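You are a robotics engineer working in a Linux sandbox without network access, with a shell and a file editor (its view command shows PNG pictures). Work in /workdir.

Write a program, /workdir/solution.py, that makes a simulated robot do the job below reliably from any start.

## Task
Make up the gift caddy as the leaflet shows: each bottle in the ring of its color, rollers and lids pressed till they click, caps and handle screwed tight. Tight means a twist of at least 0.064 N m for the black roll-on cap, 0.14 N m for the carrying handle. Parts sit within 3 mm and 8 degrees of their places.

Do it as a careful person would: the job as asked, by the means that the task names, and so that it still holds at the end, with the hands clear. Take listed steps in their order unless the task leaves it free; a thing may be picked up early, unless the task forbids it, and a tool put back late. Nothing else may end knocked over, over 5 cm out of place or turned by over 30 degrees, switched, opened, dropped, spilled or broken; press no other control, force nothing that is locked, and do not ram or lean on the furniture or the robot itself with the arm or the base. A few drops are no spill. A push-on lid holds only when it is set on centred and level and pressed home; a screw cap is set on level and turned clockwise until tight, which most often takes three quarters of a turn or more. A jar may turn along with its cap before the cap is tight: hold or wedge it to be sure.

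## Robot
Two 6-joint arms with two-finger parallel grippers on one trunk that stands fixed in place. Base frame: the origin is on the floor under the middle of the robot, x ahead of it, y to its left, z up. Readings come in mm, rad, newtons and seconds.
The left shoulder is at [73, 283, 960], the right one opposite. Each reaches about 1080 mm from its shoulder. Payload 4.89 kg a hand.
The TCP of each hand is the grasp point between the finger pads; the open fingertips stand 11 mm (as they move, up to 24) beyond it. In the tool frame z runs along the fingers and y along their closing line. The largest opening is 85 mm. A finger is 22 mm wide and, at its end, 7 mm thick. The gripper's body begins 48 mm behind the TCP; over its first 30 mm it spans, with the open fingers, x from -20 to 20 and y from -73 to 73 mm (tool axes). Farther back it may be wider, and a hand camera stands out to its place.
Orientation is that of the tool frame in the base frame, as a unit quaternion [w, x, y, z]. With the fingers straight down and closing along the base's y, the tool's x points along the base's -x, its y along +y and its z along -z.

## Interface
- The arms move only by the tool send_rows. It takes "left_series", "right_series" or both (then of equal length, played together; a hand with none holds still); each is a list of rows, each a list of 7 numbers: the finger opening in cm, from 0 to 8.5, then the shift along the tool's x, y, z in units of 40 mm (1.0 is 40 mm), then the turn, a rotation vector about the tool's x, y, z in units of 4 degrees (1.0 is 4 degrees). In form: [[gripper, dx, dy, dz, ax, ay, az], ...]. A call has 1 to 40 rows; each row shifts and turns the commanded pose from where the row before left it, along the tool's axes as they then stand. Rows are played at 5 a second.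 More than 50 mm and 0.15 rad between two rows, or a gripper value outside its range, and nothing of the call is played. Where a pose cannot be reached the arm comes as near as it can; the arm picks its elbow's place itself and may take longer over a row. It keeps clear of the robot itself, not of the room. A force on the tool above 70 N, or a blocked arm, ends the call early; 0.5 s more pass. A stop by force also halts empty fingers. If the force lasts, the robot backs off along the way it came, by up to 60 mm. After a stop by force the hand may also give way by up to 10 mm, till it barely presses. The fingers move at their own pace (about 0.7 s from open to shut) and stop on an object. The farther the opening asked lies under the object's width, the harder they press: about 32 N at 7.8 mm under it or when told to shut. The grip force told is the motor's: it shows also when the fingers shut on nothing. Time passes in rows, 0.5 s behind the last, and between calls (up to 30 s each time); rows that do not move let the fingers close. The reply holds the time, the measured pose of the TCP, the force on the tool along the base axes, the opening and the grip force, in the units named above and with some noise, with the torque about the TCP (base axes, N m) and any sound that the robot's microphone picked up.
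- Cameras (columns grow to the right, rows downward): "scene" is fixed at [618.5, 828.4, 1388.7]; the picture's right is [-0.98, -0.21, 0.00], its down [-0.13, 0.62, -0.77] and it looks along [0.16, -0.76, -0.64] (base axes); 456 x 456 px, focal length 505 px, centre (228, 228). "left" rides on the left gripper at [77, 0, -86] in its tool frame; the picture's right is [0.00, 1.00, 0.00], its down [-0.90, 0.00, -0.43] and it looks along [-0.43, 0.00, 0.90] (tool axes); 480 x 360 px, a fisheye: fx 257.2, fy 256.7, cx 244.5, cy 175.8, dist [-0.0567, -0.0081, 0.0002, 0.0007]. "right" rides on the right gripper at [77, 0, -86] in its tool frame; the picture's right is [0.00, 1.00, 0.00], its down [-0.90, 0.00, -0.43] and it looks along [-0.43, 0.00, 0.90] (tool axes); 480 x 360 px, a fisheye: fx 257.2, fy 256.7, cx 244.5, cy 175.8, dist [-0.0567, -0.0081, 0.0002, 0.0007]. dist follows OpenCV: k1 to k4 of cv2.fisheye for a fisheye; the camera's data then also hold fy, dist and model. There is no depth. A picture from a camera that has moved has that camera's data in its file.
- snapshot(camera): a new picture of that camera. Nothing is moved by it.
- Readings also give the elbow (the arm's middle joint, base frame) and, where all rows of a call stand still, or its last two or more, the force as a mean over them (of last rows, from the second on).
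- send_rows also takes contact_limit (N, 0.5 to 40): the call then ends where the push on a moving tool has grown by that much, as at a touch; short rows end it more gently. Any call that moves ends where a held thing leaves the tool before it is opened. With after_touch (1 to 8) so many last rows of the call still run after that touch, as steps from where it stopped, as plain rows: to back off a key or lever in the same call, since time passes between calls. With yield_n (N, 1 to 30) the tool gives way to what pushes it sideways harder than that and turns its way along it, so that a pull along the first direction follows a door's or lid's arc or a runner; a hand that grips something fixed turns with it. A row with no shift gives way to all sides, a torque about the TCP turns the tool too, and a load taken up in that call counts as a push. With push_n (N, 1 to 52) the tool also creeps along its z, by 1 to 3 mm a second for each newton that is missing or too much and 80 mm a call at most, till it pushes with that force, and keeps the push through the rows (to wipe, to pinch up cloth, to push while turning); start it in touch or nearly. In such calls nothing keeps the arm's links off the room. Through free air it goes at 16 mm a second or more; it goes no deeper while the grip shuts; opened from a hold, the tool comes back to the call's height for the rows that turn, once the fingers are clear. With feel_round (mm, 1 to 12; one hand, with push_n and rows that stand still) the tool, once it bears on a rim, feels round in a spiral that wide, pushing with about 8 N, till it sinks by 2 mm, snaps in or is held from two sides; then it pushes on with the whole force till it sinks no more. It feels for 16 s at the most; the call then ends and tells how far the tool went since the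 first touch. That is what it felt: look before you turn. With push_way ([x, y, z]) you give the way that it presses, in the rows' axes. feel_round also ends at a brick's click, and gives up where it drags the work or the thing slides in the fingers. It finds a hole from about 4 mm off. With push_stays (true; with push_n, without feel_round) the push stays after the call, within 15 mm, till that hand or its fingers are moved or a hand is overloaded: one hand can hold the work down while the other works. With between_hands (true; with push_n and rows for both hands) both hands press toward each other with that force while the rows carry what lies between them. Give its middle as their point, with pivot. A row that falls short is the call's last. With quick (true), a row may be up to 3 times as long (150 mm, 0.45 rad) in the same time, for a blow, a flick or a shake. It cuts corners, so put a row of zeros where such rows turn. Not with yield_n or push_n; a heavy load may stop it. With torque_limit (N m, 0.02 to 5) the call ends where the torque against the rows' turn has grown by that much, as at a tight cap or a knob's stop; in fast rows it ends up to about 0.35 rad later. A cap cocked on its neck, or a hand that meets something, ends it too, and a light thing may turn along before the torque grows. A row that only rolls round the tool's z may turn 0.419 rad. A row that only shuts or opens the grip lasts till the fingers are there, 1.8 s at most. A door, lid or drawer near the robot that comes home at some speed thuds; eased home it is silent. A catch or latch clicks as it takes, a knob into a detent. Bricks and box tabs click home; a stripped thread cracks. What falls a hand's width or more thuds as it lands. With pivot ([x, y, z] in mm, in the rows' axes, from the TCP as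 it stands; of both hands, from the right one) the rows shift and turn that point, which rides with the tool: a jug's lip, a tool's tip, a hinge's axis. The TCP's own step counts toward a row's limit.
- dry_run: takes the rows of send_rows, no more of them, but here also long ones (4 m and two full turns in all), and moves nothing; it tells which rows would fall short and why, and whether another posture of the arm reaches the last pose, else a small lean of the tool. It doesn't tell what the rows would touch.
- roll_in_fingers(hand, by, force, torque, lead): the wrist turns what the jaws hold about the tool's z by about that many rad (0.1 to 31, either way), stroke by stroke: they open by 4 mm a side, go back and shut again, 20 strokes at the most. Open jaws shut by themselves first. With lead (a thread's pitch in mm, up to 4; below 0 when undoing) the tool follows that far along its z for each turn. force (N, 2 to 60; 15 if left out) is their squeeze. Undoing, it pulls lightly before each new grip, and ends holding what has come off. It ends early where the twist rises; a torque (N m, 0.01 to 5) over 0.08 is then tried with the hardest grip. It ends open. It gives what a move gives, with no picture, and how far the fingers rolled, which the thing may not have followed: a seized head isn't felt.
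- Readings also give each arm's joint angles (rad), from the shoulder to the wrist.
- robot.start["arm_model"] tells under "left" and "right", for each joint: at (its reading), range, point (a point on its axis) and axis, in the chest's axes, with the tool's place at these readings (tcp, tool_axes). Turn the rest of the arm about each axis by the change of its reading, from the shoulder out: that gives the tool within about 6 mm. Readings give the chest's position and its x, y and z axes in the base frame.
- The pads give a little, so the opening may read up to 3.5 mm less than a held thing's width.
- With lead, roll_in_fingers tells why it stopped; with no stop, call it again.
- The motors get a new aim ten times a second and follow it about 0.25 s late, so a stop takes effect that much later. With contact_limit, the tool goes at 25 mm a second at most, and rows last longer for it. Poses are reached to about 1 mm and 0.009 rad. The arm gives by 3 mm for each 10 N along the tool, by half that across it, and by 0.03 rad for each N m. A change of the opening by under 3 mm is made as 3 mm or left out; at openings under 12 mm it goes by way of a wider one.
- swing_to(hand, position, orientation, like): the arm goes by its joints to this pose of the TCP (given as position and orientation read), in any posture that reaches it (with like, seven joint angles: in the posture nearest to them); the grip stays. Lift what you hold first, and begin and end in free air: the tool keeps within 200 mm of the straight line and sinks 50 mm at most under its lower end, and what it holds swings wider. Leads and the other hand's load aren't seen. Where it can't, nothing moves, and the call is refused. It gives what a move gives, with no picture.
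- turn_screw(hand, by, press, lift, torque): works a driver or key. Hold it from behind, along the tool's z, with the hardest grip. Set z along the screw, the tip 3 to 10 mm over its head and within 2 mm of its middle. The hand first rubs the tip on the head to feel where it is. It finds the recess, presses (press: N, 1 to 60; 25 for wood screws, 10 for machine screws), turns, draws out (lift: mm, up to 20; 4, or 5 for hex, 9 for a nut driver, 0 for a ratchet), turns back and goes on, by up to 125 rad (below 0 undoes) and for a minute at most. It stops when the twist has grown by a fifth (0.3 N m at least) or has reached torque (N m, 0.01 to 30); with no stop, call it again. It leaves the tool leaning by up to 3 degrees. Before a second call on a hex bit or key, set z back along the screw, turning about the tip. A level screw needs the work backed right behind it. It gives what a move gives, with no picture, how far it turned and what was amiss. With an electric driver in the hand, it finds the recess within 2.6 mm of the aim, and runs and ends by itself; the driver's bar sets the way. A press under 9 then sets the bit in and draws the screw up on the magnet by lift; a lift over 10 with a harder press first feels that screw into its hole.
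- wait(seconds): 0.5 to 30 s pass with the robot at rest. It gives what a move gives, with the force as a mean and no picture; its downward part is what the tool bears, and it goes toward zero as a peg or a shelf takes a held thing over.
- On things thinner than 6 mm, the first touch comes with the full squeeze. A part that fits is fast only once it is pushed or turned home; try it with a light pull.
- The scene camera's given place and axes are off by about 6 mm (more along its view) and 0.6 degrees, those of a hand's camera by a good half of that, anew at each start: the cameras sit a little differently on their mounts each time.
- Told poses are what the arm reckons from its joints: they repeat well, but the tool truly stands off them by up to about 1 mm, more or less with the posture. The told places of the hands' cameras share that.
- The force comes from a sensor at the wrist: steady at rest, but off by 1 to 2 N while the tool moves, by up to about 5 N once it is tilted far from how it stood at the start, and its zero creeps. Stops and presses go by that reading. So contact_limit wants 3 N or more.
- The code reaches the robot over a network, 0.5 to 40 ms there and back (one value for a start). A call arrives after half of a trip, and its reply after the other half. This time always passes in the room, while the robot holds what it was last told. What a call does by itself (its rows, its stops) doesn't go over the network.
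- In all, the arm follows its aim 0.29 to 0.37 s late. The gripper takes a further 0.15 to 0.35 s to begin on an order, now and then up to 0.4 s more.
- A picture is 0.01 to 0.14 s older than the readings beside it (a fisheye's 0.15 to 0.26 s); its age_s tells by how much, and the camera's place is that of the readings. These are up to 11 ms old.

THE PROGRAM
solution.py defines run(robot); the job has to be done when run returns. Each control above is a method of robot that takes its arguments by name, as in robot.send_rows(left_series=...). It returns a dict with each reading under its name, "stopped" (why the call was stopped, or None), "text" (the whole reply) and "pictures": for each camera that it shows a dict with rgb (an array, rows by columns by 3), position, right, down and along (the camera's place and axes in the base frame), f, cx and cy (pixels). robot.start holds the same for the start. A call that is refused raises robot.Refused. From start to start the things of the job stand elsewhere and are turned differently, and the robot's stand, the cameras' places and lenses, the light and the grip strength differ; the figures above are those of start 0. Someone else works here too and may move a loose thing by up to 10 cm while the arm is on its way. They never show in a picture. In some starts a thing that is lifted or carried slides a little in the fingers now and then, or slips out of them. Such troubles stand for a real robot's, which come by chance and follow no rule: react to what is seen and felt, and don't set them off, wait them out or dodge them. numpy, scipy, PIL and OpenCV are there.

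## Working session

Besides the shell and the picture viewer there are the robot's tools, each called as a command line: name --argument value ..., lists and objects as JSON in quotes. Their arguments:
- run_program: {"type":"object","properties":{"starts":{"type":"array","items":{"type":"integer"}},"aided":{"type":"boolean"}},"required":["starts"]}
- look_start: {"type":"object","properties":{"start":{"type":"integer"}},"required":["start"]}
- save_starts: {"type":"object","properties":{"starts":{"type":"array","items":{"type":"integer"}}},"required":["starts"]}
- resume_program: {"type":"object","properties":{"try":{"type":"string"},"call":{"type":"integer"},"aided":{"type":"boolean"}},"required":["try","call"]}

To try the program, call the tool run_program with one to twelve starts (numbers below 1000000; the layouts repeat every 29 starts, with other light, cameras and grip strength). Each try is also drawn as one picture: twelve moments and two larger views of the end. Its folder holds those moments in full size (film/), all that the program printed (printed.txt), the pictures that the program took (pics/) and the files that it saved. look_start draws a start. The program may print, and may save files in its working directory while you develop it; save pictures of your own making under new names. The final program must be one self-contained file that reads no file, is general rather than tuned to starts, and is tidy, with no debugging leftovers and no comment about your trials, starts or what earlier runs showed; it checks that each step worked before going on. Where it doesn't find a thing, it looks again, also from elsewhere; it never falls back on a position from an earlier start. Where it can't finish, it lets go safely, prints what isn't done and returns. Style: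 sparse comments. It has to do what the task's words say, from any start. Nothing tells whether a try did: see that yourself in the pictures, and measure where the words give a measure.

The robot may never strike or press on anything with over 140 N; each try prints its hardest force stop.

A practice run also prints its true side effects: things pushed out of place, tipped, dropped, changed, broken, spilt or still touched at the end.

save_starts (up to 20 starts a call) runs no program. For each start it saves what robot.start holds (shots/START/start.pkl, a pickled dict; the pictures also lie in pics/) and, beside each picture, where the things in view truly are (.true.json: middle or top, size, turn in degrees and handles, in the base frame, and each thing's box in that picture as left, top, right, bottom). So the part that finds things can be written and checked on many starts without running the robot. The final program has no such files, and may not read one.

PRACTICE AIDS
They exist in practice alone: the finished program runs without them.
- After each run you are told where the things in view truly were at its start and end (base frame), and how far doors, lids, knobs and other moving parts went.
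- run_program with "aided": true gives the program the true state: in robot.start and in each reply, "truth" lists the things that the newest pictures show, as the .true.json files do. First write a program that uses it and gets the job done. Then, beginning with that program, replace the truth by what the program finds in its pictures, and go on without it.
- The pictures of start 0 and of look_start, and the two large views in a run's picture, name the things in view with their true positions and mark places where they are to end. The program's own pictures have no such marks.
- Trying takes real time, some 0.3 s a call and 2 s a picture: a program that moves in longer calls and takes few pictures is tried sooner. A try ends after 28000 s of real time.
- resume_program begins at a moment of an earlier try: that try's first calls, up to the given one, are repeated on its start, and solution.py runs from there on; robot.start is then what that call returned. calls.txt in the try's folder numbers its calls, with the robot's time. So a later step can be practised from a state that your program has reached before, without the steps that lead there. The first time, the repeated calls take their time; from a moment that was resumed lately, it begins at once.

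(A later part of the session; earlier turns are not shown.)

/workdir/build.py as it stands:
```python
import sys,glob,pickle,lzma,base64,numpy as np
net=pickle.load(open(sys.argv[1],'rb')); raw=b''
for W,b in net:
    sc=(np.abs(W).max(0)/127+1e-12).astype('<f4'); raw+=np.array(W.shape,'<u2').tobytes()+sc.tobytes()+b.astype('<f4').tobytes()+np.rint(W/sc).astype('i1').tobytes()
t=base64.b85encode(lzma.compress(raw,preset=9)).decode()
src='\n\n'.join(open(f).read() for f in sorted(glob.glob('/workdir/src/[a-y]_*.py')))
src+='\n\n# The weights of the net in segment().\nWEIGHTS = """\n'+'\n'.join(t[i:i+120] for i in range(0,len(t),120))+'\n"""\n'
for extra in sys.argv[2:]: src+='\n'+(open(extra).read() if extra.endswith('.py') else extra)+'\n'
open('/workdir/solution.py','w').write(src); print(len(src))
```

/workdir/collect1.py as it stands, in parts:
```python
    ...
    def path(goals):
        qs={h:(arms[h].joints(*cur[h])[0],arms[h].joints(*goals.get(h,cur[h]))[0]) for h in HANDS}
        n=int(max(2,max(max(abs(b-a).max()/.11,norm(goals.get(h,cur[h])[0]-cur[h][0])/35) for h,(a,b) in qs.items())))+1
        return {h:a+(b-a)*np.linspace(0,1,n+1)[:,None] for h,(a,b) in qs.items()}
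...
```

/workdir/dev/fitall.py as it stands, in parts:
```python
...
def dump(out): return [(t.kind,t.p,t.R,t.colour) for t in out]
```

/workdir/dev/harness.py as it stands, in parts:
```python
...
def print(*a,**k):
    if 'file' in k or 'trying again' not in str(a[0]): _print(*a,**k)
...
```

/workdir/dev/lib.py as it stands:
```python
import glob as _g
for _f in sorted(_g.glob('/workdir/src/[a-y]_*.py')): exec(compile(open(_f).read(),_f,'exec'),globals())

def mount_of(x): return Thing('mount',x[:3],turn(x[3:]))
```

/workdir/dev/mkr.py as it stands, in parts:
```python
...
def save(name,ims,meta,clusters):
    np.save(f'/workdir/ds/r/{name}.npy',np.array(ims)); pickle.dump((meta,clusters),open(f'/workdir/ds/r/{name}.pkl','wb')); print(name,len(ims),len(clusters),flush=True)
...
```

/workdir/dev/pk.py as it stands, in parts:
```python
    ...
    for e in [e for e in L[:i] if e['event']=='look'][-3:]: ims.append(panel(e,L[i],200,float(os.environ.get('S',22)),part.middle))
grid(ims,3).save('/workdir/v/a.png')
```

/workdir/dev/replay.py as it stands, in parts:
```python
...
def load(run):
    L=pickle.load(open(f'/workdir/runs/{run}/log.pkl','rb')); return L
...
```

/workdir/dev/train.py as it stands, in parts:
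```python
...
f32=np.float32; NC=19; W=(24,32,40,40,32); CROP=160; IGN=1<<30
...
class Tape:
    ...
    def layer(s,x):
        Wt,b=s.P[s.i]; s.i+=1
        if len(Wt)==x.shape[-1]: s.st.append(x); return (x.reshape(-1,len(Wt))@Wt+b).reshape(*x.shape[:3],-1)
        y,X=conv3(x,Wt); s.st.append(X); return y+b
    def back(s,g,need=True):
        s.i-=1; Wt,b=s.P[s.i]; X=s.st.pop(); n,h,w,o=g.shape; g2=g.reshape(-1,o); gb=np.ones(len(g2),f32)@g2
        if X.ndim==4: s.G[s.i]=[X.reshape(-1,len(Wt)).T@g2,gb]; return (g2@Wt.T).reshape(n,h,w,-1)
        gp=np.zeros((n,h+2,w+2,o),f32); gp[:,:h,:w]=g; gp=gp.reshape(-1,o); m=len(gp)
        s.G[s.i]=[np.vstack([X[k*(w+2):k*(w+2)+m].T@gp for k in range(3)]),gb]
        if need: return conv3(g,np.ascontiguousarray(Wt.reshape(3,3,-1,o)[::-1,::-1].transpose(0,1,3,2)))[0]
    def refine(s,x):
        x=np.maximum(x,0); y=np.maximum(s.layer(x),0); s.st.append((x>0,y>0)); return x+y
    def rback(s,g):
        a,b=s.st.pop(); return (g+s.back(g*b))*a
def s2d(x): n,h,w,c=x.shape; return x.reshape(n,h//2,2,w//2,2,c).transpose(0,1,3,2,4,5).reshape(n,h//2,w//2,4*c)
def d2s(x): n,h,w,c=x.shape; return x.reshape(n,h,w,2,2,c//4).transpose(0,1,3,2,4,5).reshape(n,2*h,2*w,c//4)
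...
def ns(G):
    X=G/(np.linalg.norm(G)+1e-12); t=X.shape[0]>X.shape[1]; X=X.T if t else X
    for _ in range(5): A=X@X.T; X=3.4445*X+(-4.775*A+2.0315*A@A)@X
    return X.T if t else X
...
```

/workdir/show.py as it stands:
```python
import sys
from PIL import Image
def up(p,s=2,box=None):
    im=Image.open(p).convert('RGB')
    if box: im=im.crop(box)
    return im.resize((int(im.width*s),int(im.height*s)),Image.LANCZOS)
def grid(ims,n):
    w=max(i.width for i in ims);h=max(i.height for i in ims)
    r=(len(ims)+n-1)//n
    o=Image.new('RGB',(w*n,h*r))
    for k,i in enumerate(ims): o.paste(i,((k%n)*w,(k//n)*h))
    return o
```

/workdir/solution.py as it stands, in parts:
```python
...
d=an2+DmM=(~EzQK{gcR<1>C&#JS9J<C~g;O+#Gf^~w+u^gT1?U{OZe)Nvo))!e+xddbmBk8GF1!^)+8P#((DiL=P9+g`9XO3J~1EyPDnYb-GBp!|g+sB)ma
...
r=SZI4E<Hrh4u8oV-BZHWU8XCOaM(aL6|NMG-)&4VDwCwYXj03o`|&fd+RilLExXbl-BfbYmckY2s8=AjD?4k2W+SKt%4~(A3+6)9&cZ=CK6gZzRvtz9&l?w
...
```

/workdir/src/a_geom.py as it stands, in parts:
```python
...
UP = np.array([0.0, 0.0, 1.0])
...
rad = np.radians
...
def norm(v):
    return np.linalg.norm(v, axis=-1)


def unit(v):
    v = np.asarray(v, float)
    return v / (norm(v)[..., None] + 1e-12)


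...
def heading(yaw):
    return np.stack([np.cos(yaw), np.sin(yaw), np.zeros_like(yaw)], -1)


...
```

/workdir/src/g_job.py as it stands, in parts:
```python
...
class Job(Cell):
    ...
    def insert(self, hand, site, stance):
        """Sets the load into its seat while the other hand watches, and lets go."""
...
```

```bash
cd /workdir/dev; export OPENBLAS_NUM_THREADS=1; cat > trainr.py <<'E'
# python trainr.py out secs lr start threads [holdout prefixes]
from train import *
from lib import heading,UP,unit,norm,rad
WR=(12,24,32,48,64,96); S=64; MM=.6; SRC=.65
def initr(rng):
    def L(k,i,o,g=1.): return [(rng.standard_normal((k*k*i,o))*g*np.sqrt(2/(k*k*i))).astype(f32),np.zeros(o,f32)]
    P=[];c=3
    for n,w in enumerate(WR): P+=[L(3 if n==0 else 1,4*c,w,.8),L(3 if n<5 else 1,w,w,.4)]; c=w
    return P+[L(1,c,7,.1)]
def forward(P,x):
    T=Tape(P)
    for _ in WR: x=T.refine(T.layer(s2d(x)))
    return T,T.layer(x)[:,0,0]
def prep(x):
    x=x.astype(f32); return (x-x.mean((-3,-2),keepdims=True)*f32(.7))/f32(48)
def gradr(P,x,y,has):
    T,z=forward(P,x); g=np.zeros_like(z); st=[]
    for sl,k,w,fl,dim in((slice(0,2),5,1.,.3,2),(slice(2,5),6,has[:,None],.03,2)):
        e=z[:,sl]-y[:,sl]; n=np.sqrt((e*e).sum(1,keepdims=True)+fl*fl); b=np.exp(z[:,k:k+1]); soft=np.sqrt(b)
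        g[:,sl]=w*e/n/b*soft; g[:,k:k+1]=w*(dim-n/b)*.15; st.append(np.median(n[has>0]))
    g=T.back((g/len(z))[:,None,None].astype(f32))
    for k in range(len(WR)-1,-1,-1):
        g=T.back(T.rback(g),k>0)
        if k: g=d2s(g)
    return T.G,np.array(st)
def warp(im,an=0.,fl=1,k=1.,c=(0,0)):
    A=np.array([[np.cos(an)*fl,-np.sin(an)],[np.sin(an)*fl,np.cos(an)]]); B=A*MM*k/SRC
    M=np.c_[B,(len(im)-1)/2+np.array(c)/SRC-B@[(S-1)/2,(S-1)/2]]
    return cv2.warpAffine(im,M,(S,S),flags=cv2.WARP_INVERSE_MAP|cv2.INTER_LINEAR,borderMode=cv2.BORDER_REFLECT),A
def predict(P,ims,c=(0,0),turns=4):
    out=0
    for an in np.arange(turns)*2*np.pi/turns:
        zs=[]
        for i in range(0,len(ims),64):
            X=[warp(np.array(im),an,c=c) for im in ims[i:i+64]]; A=X[0][1]; z=forward(P,prep(np.array([x for x,_ in X])))[1]; z[:,:2]=z[:,:2]@A.T+c; z[:,2:4]=z[:,2:4]@A.T; zs.append(z)
        out=out+np.vstack(zs)/turns
    return out
k=np.arange(3000)+.5; SPH=np.c_[np.sqrt(1-(1-k/1500)**2)[:,None]*np.c_[np.cos(k*2.39996),np.sin(k*2.39996)],1-k/1500]
def candidates(C):
    if C['axis'] is not None: return C['axis'][None]
    _,t,yaw=C['obs'][0]
    if not C['hand']:
        az=rad(yaw+np.array([90.,-90])) if abs(t-90)<3 else np.arange(72)*np.pi/36
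        return heading(az)*np.sin(rad(t))+UP*np.cos(rad(t))
    a=np.arange(360)*np.pi/180; A=np.c_[np.cos(a),0*a,np.sin(a)] if abs(C['nominal'][1])<.3 else SPH
    miss=np.sqrt(np.mean([(np.degrees(np.arccos(np.clip(A@R[2],-1,1)))-t)**2 for R,t,_ in C['obs']],0))
    return A[miss<miss.min()+1] if miss.min()<4 else A[:0]
def load_sets(P=None,quiet=False):
    sets={}
    for f in sorted(glob.glob('/workdir/ds/r/*.pkl')):
        meta,cl=pickle.load(open(f,'rb')); ims=np.load(f[:-4]+'.npy',mmap_mode='r'); z=predict(P,ims,turns=2) if P else None
        for i,C in enumerate(cl):
            A=candidates(C); C['label']=None; I=[k for k,m in enumerate(meta) if m['cl']==i]
            if not len(A): continue
            mean=unit(A.mean(0)+1e-9)
            if (A@mean).min()>.99: C['label']=mean
            elif P and I:
                v=sum(meta[k]['R'].T@meta[k]['F']@z[k,2:5]*np.exp(-2*z[k,6]) for k in I); w=sum(np.exp(-2*z[k,6]) for k in I); d=A@unit(v)
                if d.max()>.9 and norm(v)/w>.6 and w>60: C['label']=A[d.argmax()]
        for m in meta: a=cl[m['cl']]['label']; m['axis']=None if a is None else m['R']@a@m['F']; m['held']=bool(cl[m['cl']]['hand']); m['n']=sum(x['cl']==m['cl'] for x in meta)
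        sets[os.path.basename(f)[:-4]]=(ims,meta,cl,z)
    if not quiet: print(sum(len(s[1]) for s in sets.values()),'crops',sum(m['axis'] is not None for s in sets.values() for m in s[1]),'with axis',flush=True)
    return sets
def sample(im,m,rng):
    c=rng.normal(0,rng.choice([1,2.5]),2).clip(-6,6); k=np.exp(rng.normal(0,.04)); x,A=warp(np.array(im),rng.uniform(0,6.3),rng.choice([-1,1]),k,c); x=x.astype(f32)/255
    if rng.random()<.3: x=cv2.GaussianBlur(x,(0,0),rng.uniform(.5,1.6))
    g=x.mean(2,keepdims=True); x=np.clip(g+(x-g)*f32(rng.uniform(.6,1.3)),0,1)**f32(np.exp(rng.normal(0,.2)))
    x=x*(np.exp(rng.normal(0,.04,3)+rng.normal(0,.2))).astype(f32)+cv2.resize(rng.standard_normal((32,32,3),f32),(S,S))*f32(rng.uniform(0,.02))
    a=np.zeros(3) if m['axis'] is None else m['axis']
    return np.clip(x,0,1)*255,np.r_[-c@A/k,a[:2]@A,a[2]],float(m['axis'] is not None)
if __name__=='__main__':
    out,secs,lr,start,nt=sys.argv[1],float(sys.argv[2]),float(sys.argv[3]),sys.argv[4],int(sys.argv[5]); seed=int(time.time())
    P=initr(np.random.default_rng(0)) if start=='-' else pickle.load(open(start,'rb')); sets=load_sets(start!='-' and P)
    items=[(np.array(s[0][i]),m) for n,s in sets.items() if not any(n.endswith(h) for h in sys.argv[6:]) for i,m in enumerate(s[1])]
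    def wt(m): return (1+2*m['held'])*(1 if m['d']<260 else .35)*(1 if m['axis'] is not None else .3)*min(1,(12/m['n'])**.5)
    cum=np.cumsum([wt(m) for _,m in items]); cum/=cum[-1]; rngs=[np.random.default_rng([seed,k]) for k in range(nt)]
    M=[[np.zeros_like(a) for a in l] for l in P]; V=[[np.zeros_like(a) for a in l] for l in P]; pool=ThreadPoolExecutor(nt); t0=time.time(); it=0; acc=[]; nxt=0
    def work(k):
        x,y,h=map(np.array,zip(*[sample(*items[np.searchsorted(cum,rngs[k].random())],rngs[k]) for _ in range(64//nt)])); return gradr(P,prep(x),y.astype(f32),h.astype(f32))
    while (f:=(time.time()-t0)/secs)<1:
        R=list(pool.map(work,range(nt))); it+=1; a=lr*min(it/40,1,(1-f)*1.3+.01)
        G=[[sum(r[0][i][j] for r in R) for j in(0,1)] for i in range(len(P))]; nrm=np.sqrt(sum((g**2).sum() for l in G for g in l)); avg=nrm if it==1 else .98*avg+.02*min(nrm,2*avg); sc=f32(min(1,1.5*avg/nrm))
        for i,l in enumerate(P):
            for j in(0,1):
                g=G[i][j]*sc; M[i][j]+=.08*(g-M[i][j])
                if j==0 and i<len(P)-1: l[0]*=f32(1-a*.05); l[0]-=f32(a)*ns(.92*M[i][0]+.08*g).astype(f32)
                else: V[i][j]+=.01*(g*g-V[i][j]); l[j]-=f32(a*.2)*M[i][j]/(np.sqrt(V[i][j]/(1-.99**it))+1e-9)
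        acc.append(R[0][1])
        if f>nxt: nxt+=.15; print(it,'%.2f'%f,np.mean(acc,0).round(3),flush=True); acc=[]
    print(it,np.mean(acc,0).round(3)); pickle.dump(P,open(out,'wb'))
E
python trainr.py r1.pkl 300 0.012 - 1 start101 start109 start111; grep -c pictures m4.log
```

```text
12372 crops 10667 with axis
1 0.00 [1.576 1.045]
522 0.15 [1.537 0.623]
1024 0.30 [1.367 0.409]
1511 0.45 [1.278 0.32 ]
1998 0.60 [1.235 0.262]
2481 0.75 [1.168 0.222]
2972 0.90 [1.124 0.193]
3303 [1.081 0.174]
12
```

```bash
cd /workdir/dev; export OPENBLAS_NUM_THREADS=1; cat > evr.py <<'E'
from trainr import *
P=pickle.load(open(sys.argv[1],'rb')); sets=load_sets(P)
for name,test in(('train',False),('test',True)):
    rows={}
    for n,(ims,meta,cl,z) in sets.items():
        if any(n.endswith(h) for h in sys.argv[2:])!=test: continue
        for m,o in zip(meta,z):
            if m['axis'] is None or m['d']>250: continue
            C=cl[m['cl']]; cat='own' if m['own'] else 'watch' if m['held'] else 'lying' if abs(C['label'][2])<.1 else 'seated' if C.get('c',[0,0,0])[2]>800 else 'other'
            rows.setdefault(cat,[]).append((norm(o[:2]),np.degrees(np.arccos(np.clip(unit(o[2:5])@m['axis'],-1,1))),np.exp(o[5]),np.exp(o[6])))
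    for k,r in sorted(rows.items()):
        r=np.array(r); sure=r[:,3]<.12
        print(name,k,len(r),'centre',np.percentile(r[:,0],[50,90]).round(2),'axis',np.percentile(r[:,1],[50,90,98]).round(1),'b',np.median(r[:,2:],0).round(2),'sure %.2f'%sure.mean(),np.percentile(r[sure,1],[50,90,99]).round(1) if sure.any() else '')
print('unlabelled',[(C['name'],C['obs'][0][1],C['hand'],len(C['obs'])) for s in sets.values() for C in s[2] if C['label'] is None and len(C['obs'])>2][:40])
E
python trainr.py r2.pkl 480 0.012 r1.pkl 2 start101 start109 start111; python evr.py r2.pkl start101 start109 start111
```

```text
12372 crops 11390 with axis
1 0.00 [1.351 0.182]
1467 0.15 [1.221 0.257]
2941 0.30 [1.204 0.237]
4249 0.45 [1.165 0.209]
5406 0.60 [1.108 0.183]
6493 0.75 [1.071 0.163]
7679 0.90 [1.033 0.142]
8447 [0.995 0.126]
12372 crops 11639 with axis
train lying 1119 centre [0.54 1.06] axis [ 4.7 13.8 79.2] b [0.37 0.05] sure 0.94 [ 4.4 10.  23.1]
train other 181 centre [0.51 1.16] axis [  4.   14.3 132.3] b [0.42 0.05] sure 0.88 [ 3.7  8.7 15. ]
train own 230 centre [0.59 1.07] axis [ 4.1 10.  21.3] b [0.45 0.06] sure 0.98 [ 4.   9.7 22.2]
train seated 4288 centre [0.63 1.32] axis [ 3.7 16.7 71.7] b [0.54 0.05] sure 0.86 [ 3.2  7.5 16.7]
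train watch 145 centre [0.65 1.2 ] axis [  6.7  19.9 139.5] b [0.51 0.07] sure 0.76 [ 5.8 11.7 17.2]
test lying 239 centre [0.49 0.9 ] axis [  4.6  15.4 114.6] b [0.38 0.05] sure 0.87 [ 4.1  8.6 11.6]
test own 53 centre [0.79 1.46] axis [  5.1  63.  148.1] b [0.46 0.06] sure 0.87 [  3.4  12.8 149.1]
test seated 785 centre [0.59 1.21] axis [ 3.7 21.3 69.7] b [0.52 0.04] sure 0.85 [ 3.2  6.8 15.8]
test watch 32 centre [0.83 1.57] axis [  6.2 114.8 142.8] b [0.58 0.08] sure 0.62 [ 5.   8.5 13.3]
unlabelled [('100@2', 90, None, 62), ('89@2', 90, None, 74), ('89@2', 90, None, 70), ('91@2', 90, None, 65), ('91@2', 90, None, 41), ('91@2', 90, None, 41), ('91@2', 90, None, 41), ('94@2', 90, None, 21), ('94@2', 90, None, 69), ('94@2', 90, None, 21), ('96@2', 90, None, 30), ('96@2', 90, None, 30), ('96@2', 90, None, 81), ('97@2', 90, None, 89), ('97@2', 90, None, 103), ('98@2', 90, None, 100), ('98@2', 90, None, 89), ('98@2048', 78, None, 8), ('101@2', 90, None, 21), ('101@2', 90, None, 21), ('101@2', 90, None, 21), ('101@2', 90, None, 79), ('102@1300', 160, None, 4), ('102@1316', 161, None, 4), ('102@1333', 90, None, 139), ('103@2', 90, None, 136), ('105@2', 90, None, 92), ('106@2', 90, None, 61), ('106@2', 90, None, 31), ('106@2', 90, None, 90), ('106@729', 90, None, 4), ('109@700', 110, 'right', 11), ('111@2', 90, None, 123), ('112@2', 90, None, 21), ('112@2', 90, None, 21), ('112@2', 90, None, 21), ('112@2', 90, None, 21)]
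```

```bash
cd /workdir/dev; export OPENBLAS_NUM_THREADS=1; cat > badr.py <<'E'
from trainr import *
sys.path.insert(0,'/workdir')
from show import grid
from PIL import Image
P=pickle.load(open(sys.argv[1],'rb')); sets=load_sets(P); out=[]
for n,(ims,meta,cl,z) in sets.items():
    done=set()
    for i,(m,o) in enumerate(zip(meta,z)):
        if m['axis'] is None or m['d']>250 or m['cl'] in done: continue
        err=np.degrees(np.arccos(np.clip(unit(o[2:5])@m['axis'],-1,1)))
        if eval(sys.argv[2]):
            done.add(m['cl']); im=cv2.resize(np.array(ims[i]),None,fx=2,fy=2,interpolation=cv2.INTER_CUBIC)
            for a,c in((m['axis'],(0,255,0)),(unit(o[2:5]),(255,0,0))): cv2.line(im,(84,84),(int(84+50*a[0]),int(84+50*a[1])),c,1)
            cv2.putText(im,'%s %.1f %.1f b%.2f'%(cl[m['cl']]['name'],m['axis'][2],unit(o[2:5])[2],np.exp(o[6])),(1,10),0,.33,(255,255,0),1); out.append(Image.fromarray(im))
print(len(out)); grid(out[:54],9).save('/workdir/v/a.png')
E
python badr.py r2.pkl "err>22 and (np.exp(o[6])<.1 or m['own'])"
```

```text
12372 crops 11639 with axis
17
```

View /workdir/v/a.png

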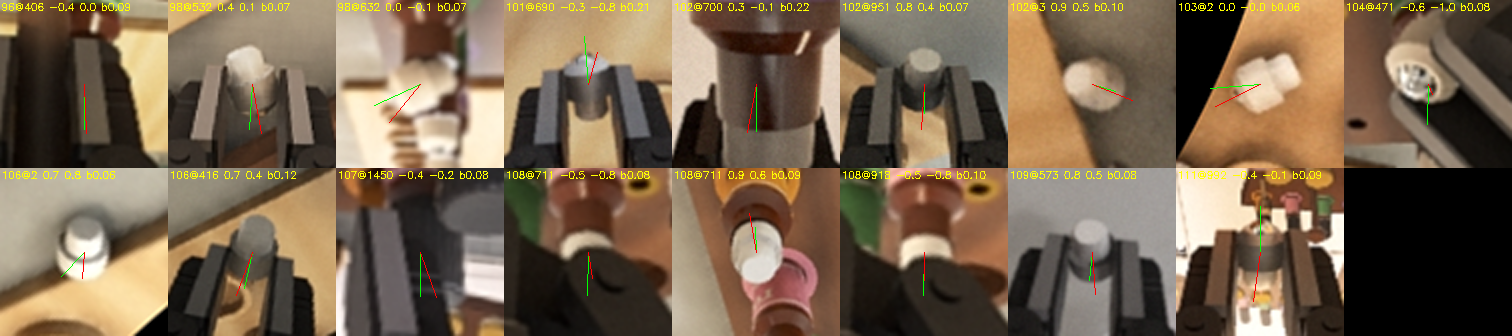

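```bash
cd /workdir/dev; export OPENBLAS_NUM_THREADS=1; cat lib.py edit.py resume.py; grep -n "unpack\|WEIGHTS" *.py ../src/*.py | cut -c1-140; sed -n 40,171p ../src/a_geom.py
```

```text
import glob as _g
for _f in sorted(_g.glob('/workdir/src/[a-y]_*.py')): exec(compile(open(_f).read(),_f,'exec'),globals())

def mount_of(x): return Thing('mount',x[:3],turn(x[3:]))
def sub(f,a,b):
    f='/workdir/'+f; s=open(f).read(); assert s.count(a)==1,(f,s.count(a),a); open(f,'w').write(s.replace(a,b))
def cut(f,a,b,new):
    f='/workdir/'+f; s=open(f).read(); assert s.count(a)==1,(f,s.count(a),a); i=s.index(a); j=s.index(b,i) if b else len(s); open(f,'w').write(s[:i]+new+s[j:])
# python resume.py run time net extra...   : builds a solution that goes on from the state at the first event at or after that time
import sys,pickle,base64,lzma,subprocess,numpy as np,glob
run,t=sys.argv[1],float(sys.argv[2]); L=pickle.load(open(f'/workdir/runs/{run}/log.pkl','rb')); e=[e for e in L if e['t']>=t-.06][0]
calls=[l.split() for l in open(f'/workdir/runs/{run}/calls.txt') if l.split()[0].isdigit()]; n=[c for c in calls if float(c[1])<=e['t']+.051][-1]
S=pickle.load(open(sorted(glob.glob('/workdir/shots/*/start.pkl'))[0],'rb'))
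def plain(x):
    if isinstance(x,np.ndarray): return ('nd',x.dtype.descr if x.dtype.names else x.dtype.str,x.shape,x.tobytes())
    if isinstance(x,dict): return {k:plain(v) for k,v in x.items()}
    if isinstance(x,(list,tuple)): return type(x)(map(plain,x))
    return x.item() if isinstance(x,np.generic) else x
blob=base64.b85encode(lzma.compress(pickle.dumps(plain((e['model'],{k:S[k] for k in('arm_model','chest position')},e['state']))))).decode()
open('/tmp/res.py','w').write('RESUME=%r\n'%blob)
subprocess.run(['python','/workdir/build.py',sys.argv[3],'/workdir/dev/harness.py','/tmp/res.py',*sys.argv[4:]]); print('event',e['event'],e['t'],'call',n)
fake.py:28:lib.WEIGHTS=''; lib.unpack=lambda t:None
replay.py:16:    global unpack,WEIGHTS
replay.py:17:    import lib; lib.WEIGHTS=''; lib.unpack=lambda t:net()
../src/c_vision.py:6:def unpack(text):
../src/g_job.py:20:        self.link, net = Link(robot), unpack(WEIGHTS)

def unit(v):
    v = np.asarray(v, float)
    return v / (norm(v)[..., None] + 1e-12)


def dot(a, b):
    return (a * b).sum(-1)


def turn(vector):
    return Rotation.from_rotvec(vector).as_matrix()


def turn_of(matrix):
    return Rotation.from_matrix(matrix).as_rotvec()


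def heading(yaw):
    return np.stack([np.cos(yaw), np.sin(yaw), np.zeros_like(yaw)], -1)


def across(axis):
    """Two unit vectors square to the axis; the first is level."""
    first = unit(np.cross(UP, axis)) if abs(axis[2]) < 0.999 else unit(np.cross(axis, [1.0, 0, 0]))
    return first, np.cross(axis, first)


def downward(yaw=0.0, pitch=0.0):
    """Fingers down, then pitched forward, then turned about the vertical."""
    return turn(UP * yaw) @ turn([0, -pitch, 0]) @ np.diag([-1.0, 1, -1])


# ---------------------------------------------------------------- the robot's body

UPPER_ARM, FOREARM, WRIST_LINK, WRIST_OFFSET, TOOL_LENGTH = 425.0, 392.0, 100.0, 134.0, 242.0
JOINT_LOW = np.array([-2.9, -1.6, 0.16, -1.05, 0.2, -2.98])
JOINT_HIGH = np.array([2.9, 1.88, 2.75, 4.65, 2.9, 2.98])
CAMERA_AT = np.array([77.0, 0.0, -86.0])
CAMERA_LEAN = rad(25.6)
PAD_LENGTH, PAD_HALF_WIDTH = 37.5, 11.0
BODY_BALLS = 9


def fingertip(opening):
    """How far the fingertips stand beyond the TCP."""
    return np.sqrt(57.5 ** 2 - (opening / 2 - 5.7) ** 2) - 32.8


@lru_cache(256)
def hand_balls(opening):
    """Balls (x, y, z, radius) in the tool frame that cover the hand."""
    half, tip = opening / 2, fingertip(opening)
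    finger = [(x, half + y, tip - t, 1.0) for x in (-10, 0, 10) for y in (1, 6) for t in (1, 7, 15, 25, 36)]
    finger += [(x * w, half + y, tip - t, r) for x in (-1, 1)
               for w, y, t, r in ((4, 9.5, 9, 4), (4, 11, 18, 6), (4, 14, 28, 8), (8, 11, 44, 9), (5, 22, 40, 7))]
    swing = 0.58 - np.arcsin((half - 5.7) / 57.5)
    knuckle = np.array([30.6 + 32.5 * np.cos(swing), -83.3 + 32.5 * np.sin(swing)])
    for f in (0, 0.33, 0.67, 1):
        y, z = knuckle * f + np.array([half + 25, tip - 50]) * (1 - f)
        finger += [(x, y, z, 9.5) for x in (-6, 6)]
    finger += [(x, half / 2 + 10, tip / 2 - 60, 9) for x in (-11, 11)]
    finger += [(0, 10, -62, 17), (0, 26, -80, 19), (0, 44, -82, 10)]
    finger += [(-47, 7, z, 15) for z in (-92, -108)]
    body = [(0, 0, z, 45) for z in (-122, -142, -165, -190, -215)] + [(0, 0, -242, 49), (0, 0, -260, 49)]
    body += [(55, 0, -113, 14), (80, 0, -99, 23)]
    finger = np.array(finger)
    return np.vstack([finger, finger * [1, -1, 1, 1], body])


def carry(balls, p, R):
    """Balls given in the tool frame, at one or many poses."""
    centres = np.asarray(p)[..., None, :] + balls[:, :3] @ np.swapaxes(R, -1, -2)
    return np.concatenate([centres, np.broadcast_to(balls[:, 3:], centres.shape[:-1] + (1,))], -1)


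def gap(balls, others):
    return (cdist(balls[:, :3], others[:, :3]) - balls[:, 3:] - others[:, 3]).min()


class Arm:
    def __init__(self, start, hand):
        self.side = SIDE[hand]
        self.base = np.add(start["arm_model"][hand]["point"][0], np.round(start["chest position"]))

    def joints(self, p, R):
        """Joint angles for tool poses, and how far inside the joints' ranges they lie."""
        s, z = self.side, R[..., 2]
        wrist = p - TOOL_LENGTH * z - self.base
        out = np.sqrt(np.maximum(norm(wrist[..., :2]) ** 2 - WRIST_OFFSET ** 2, 1))
        pan = np.arctan2(wrist[..., 1], wrist[..., 0]) + s * np.arctan2(WRIST_OFFSET, out)
        ahead, aside = heading(pan), heading(pan + np.pi / 2)
        link = unit(np.cross(z, aside))
        dip = np.arctan2(-link[..., 2], dot(link, ahead))
        a, b = out - WRIST_LINK * np.cos(dip), wrist[..., 2] + WRIST_LINK * np.sin(dip)
        bend = (a * a + b * b - UPPER_ARM ** 2 - FOREARM ** 2) / (2 * UPPER_ARM * FOREARM)
        elbow = np.arccos(np.clip(bend, -1, 1))
        lift = np.arctan2(a, b) - np.arctan2(FOREARM * np.sin(elbow), UPPER_ARM + FOREARM * np.cos(elbow))
        q = np.stack([-s * pan, lift, elbow, (lift + elbow - dip + 1.3) % (2 * np.pi) - 1.3,
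                      np.arccos(np.clip(-s * dot(z, aside), -1, 1)),
                      s * np.arctan2(dot(np.cross(link, R[..., 0]), z), -dot(link, R[..., 0]))], -1)
        camera = p + R @ hand_balls(0)[-1, :3]
        forearm = self.balls(q)[..., 3:-3, :]
        free = (norm(forearm[..., :3] - camera[..., None, :]) - forearm[..., 3]).min(-1) - hand_balls(0)[-1, 3]
        return q, np.minimum(np.minimum(q - JOINT_LOW, JOINT_HIGH - q).min(-1), free / 100)

    def _chain(self, q):
        ahead, aside = heading(-self.side * q[..., 0]), heading(np.pi / 2 - self.side * q[..., 0])

        def along(angle):
            return np.sin(angle)[..., None] * ahead + np.cos(angle)[..., None] * UP

        elbow = self.base + UPPER_ARM * along(q[..., 1])
        end = elbow + FOREARM * along(q[..., 1] + q[..., 2])
        return elbow, end, along(q[..., 1] + q[..., 2] - q[..., 3] + np.pi / 2), -self.side * aside

    def pose(self, q):
        _, end, link, inward = self._chain(q)
        z = np.sin(q[..., 4:5]) * self.side * np.cross(link, inward) + np.cos(q[..., 4:5]) * inward
        x = self.side * np.sin(q[..., 5:]) * np.cross(z, link) - np.cos(q[..., 5:]) * link
        p = end + WRIST_OFFSET * inward + WRIST_LINK * link + TOOL_LENGTH * z
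        return p, np.stack([x, np.cross(z, x), z], -1)

    def balls(self, q):
        elbow, end, link, inward = self._chain(q)
        balls = [(end + inward * WRIST_OFFSET + link * t, 49) for t in (-15, 15, 50)]
        balls += [(end + inward * t, 49) for t in (-20, 20, 60, 95)]
        balls += [(end + (elbow - end) * t + inward * 7, 51) for t in np.arange(0.1, 0.95, 0.1)]
        balls += [(elbow + inward * t, 67) for t in (0, 70, 140)]
        return np.stack([np.concatenate([c, np.full(c.shape[:-1] + (1,), r)], -1) for c, r in balls], -2)
```

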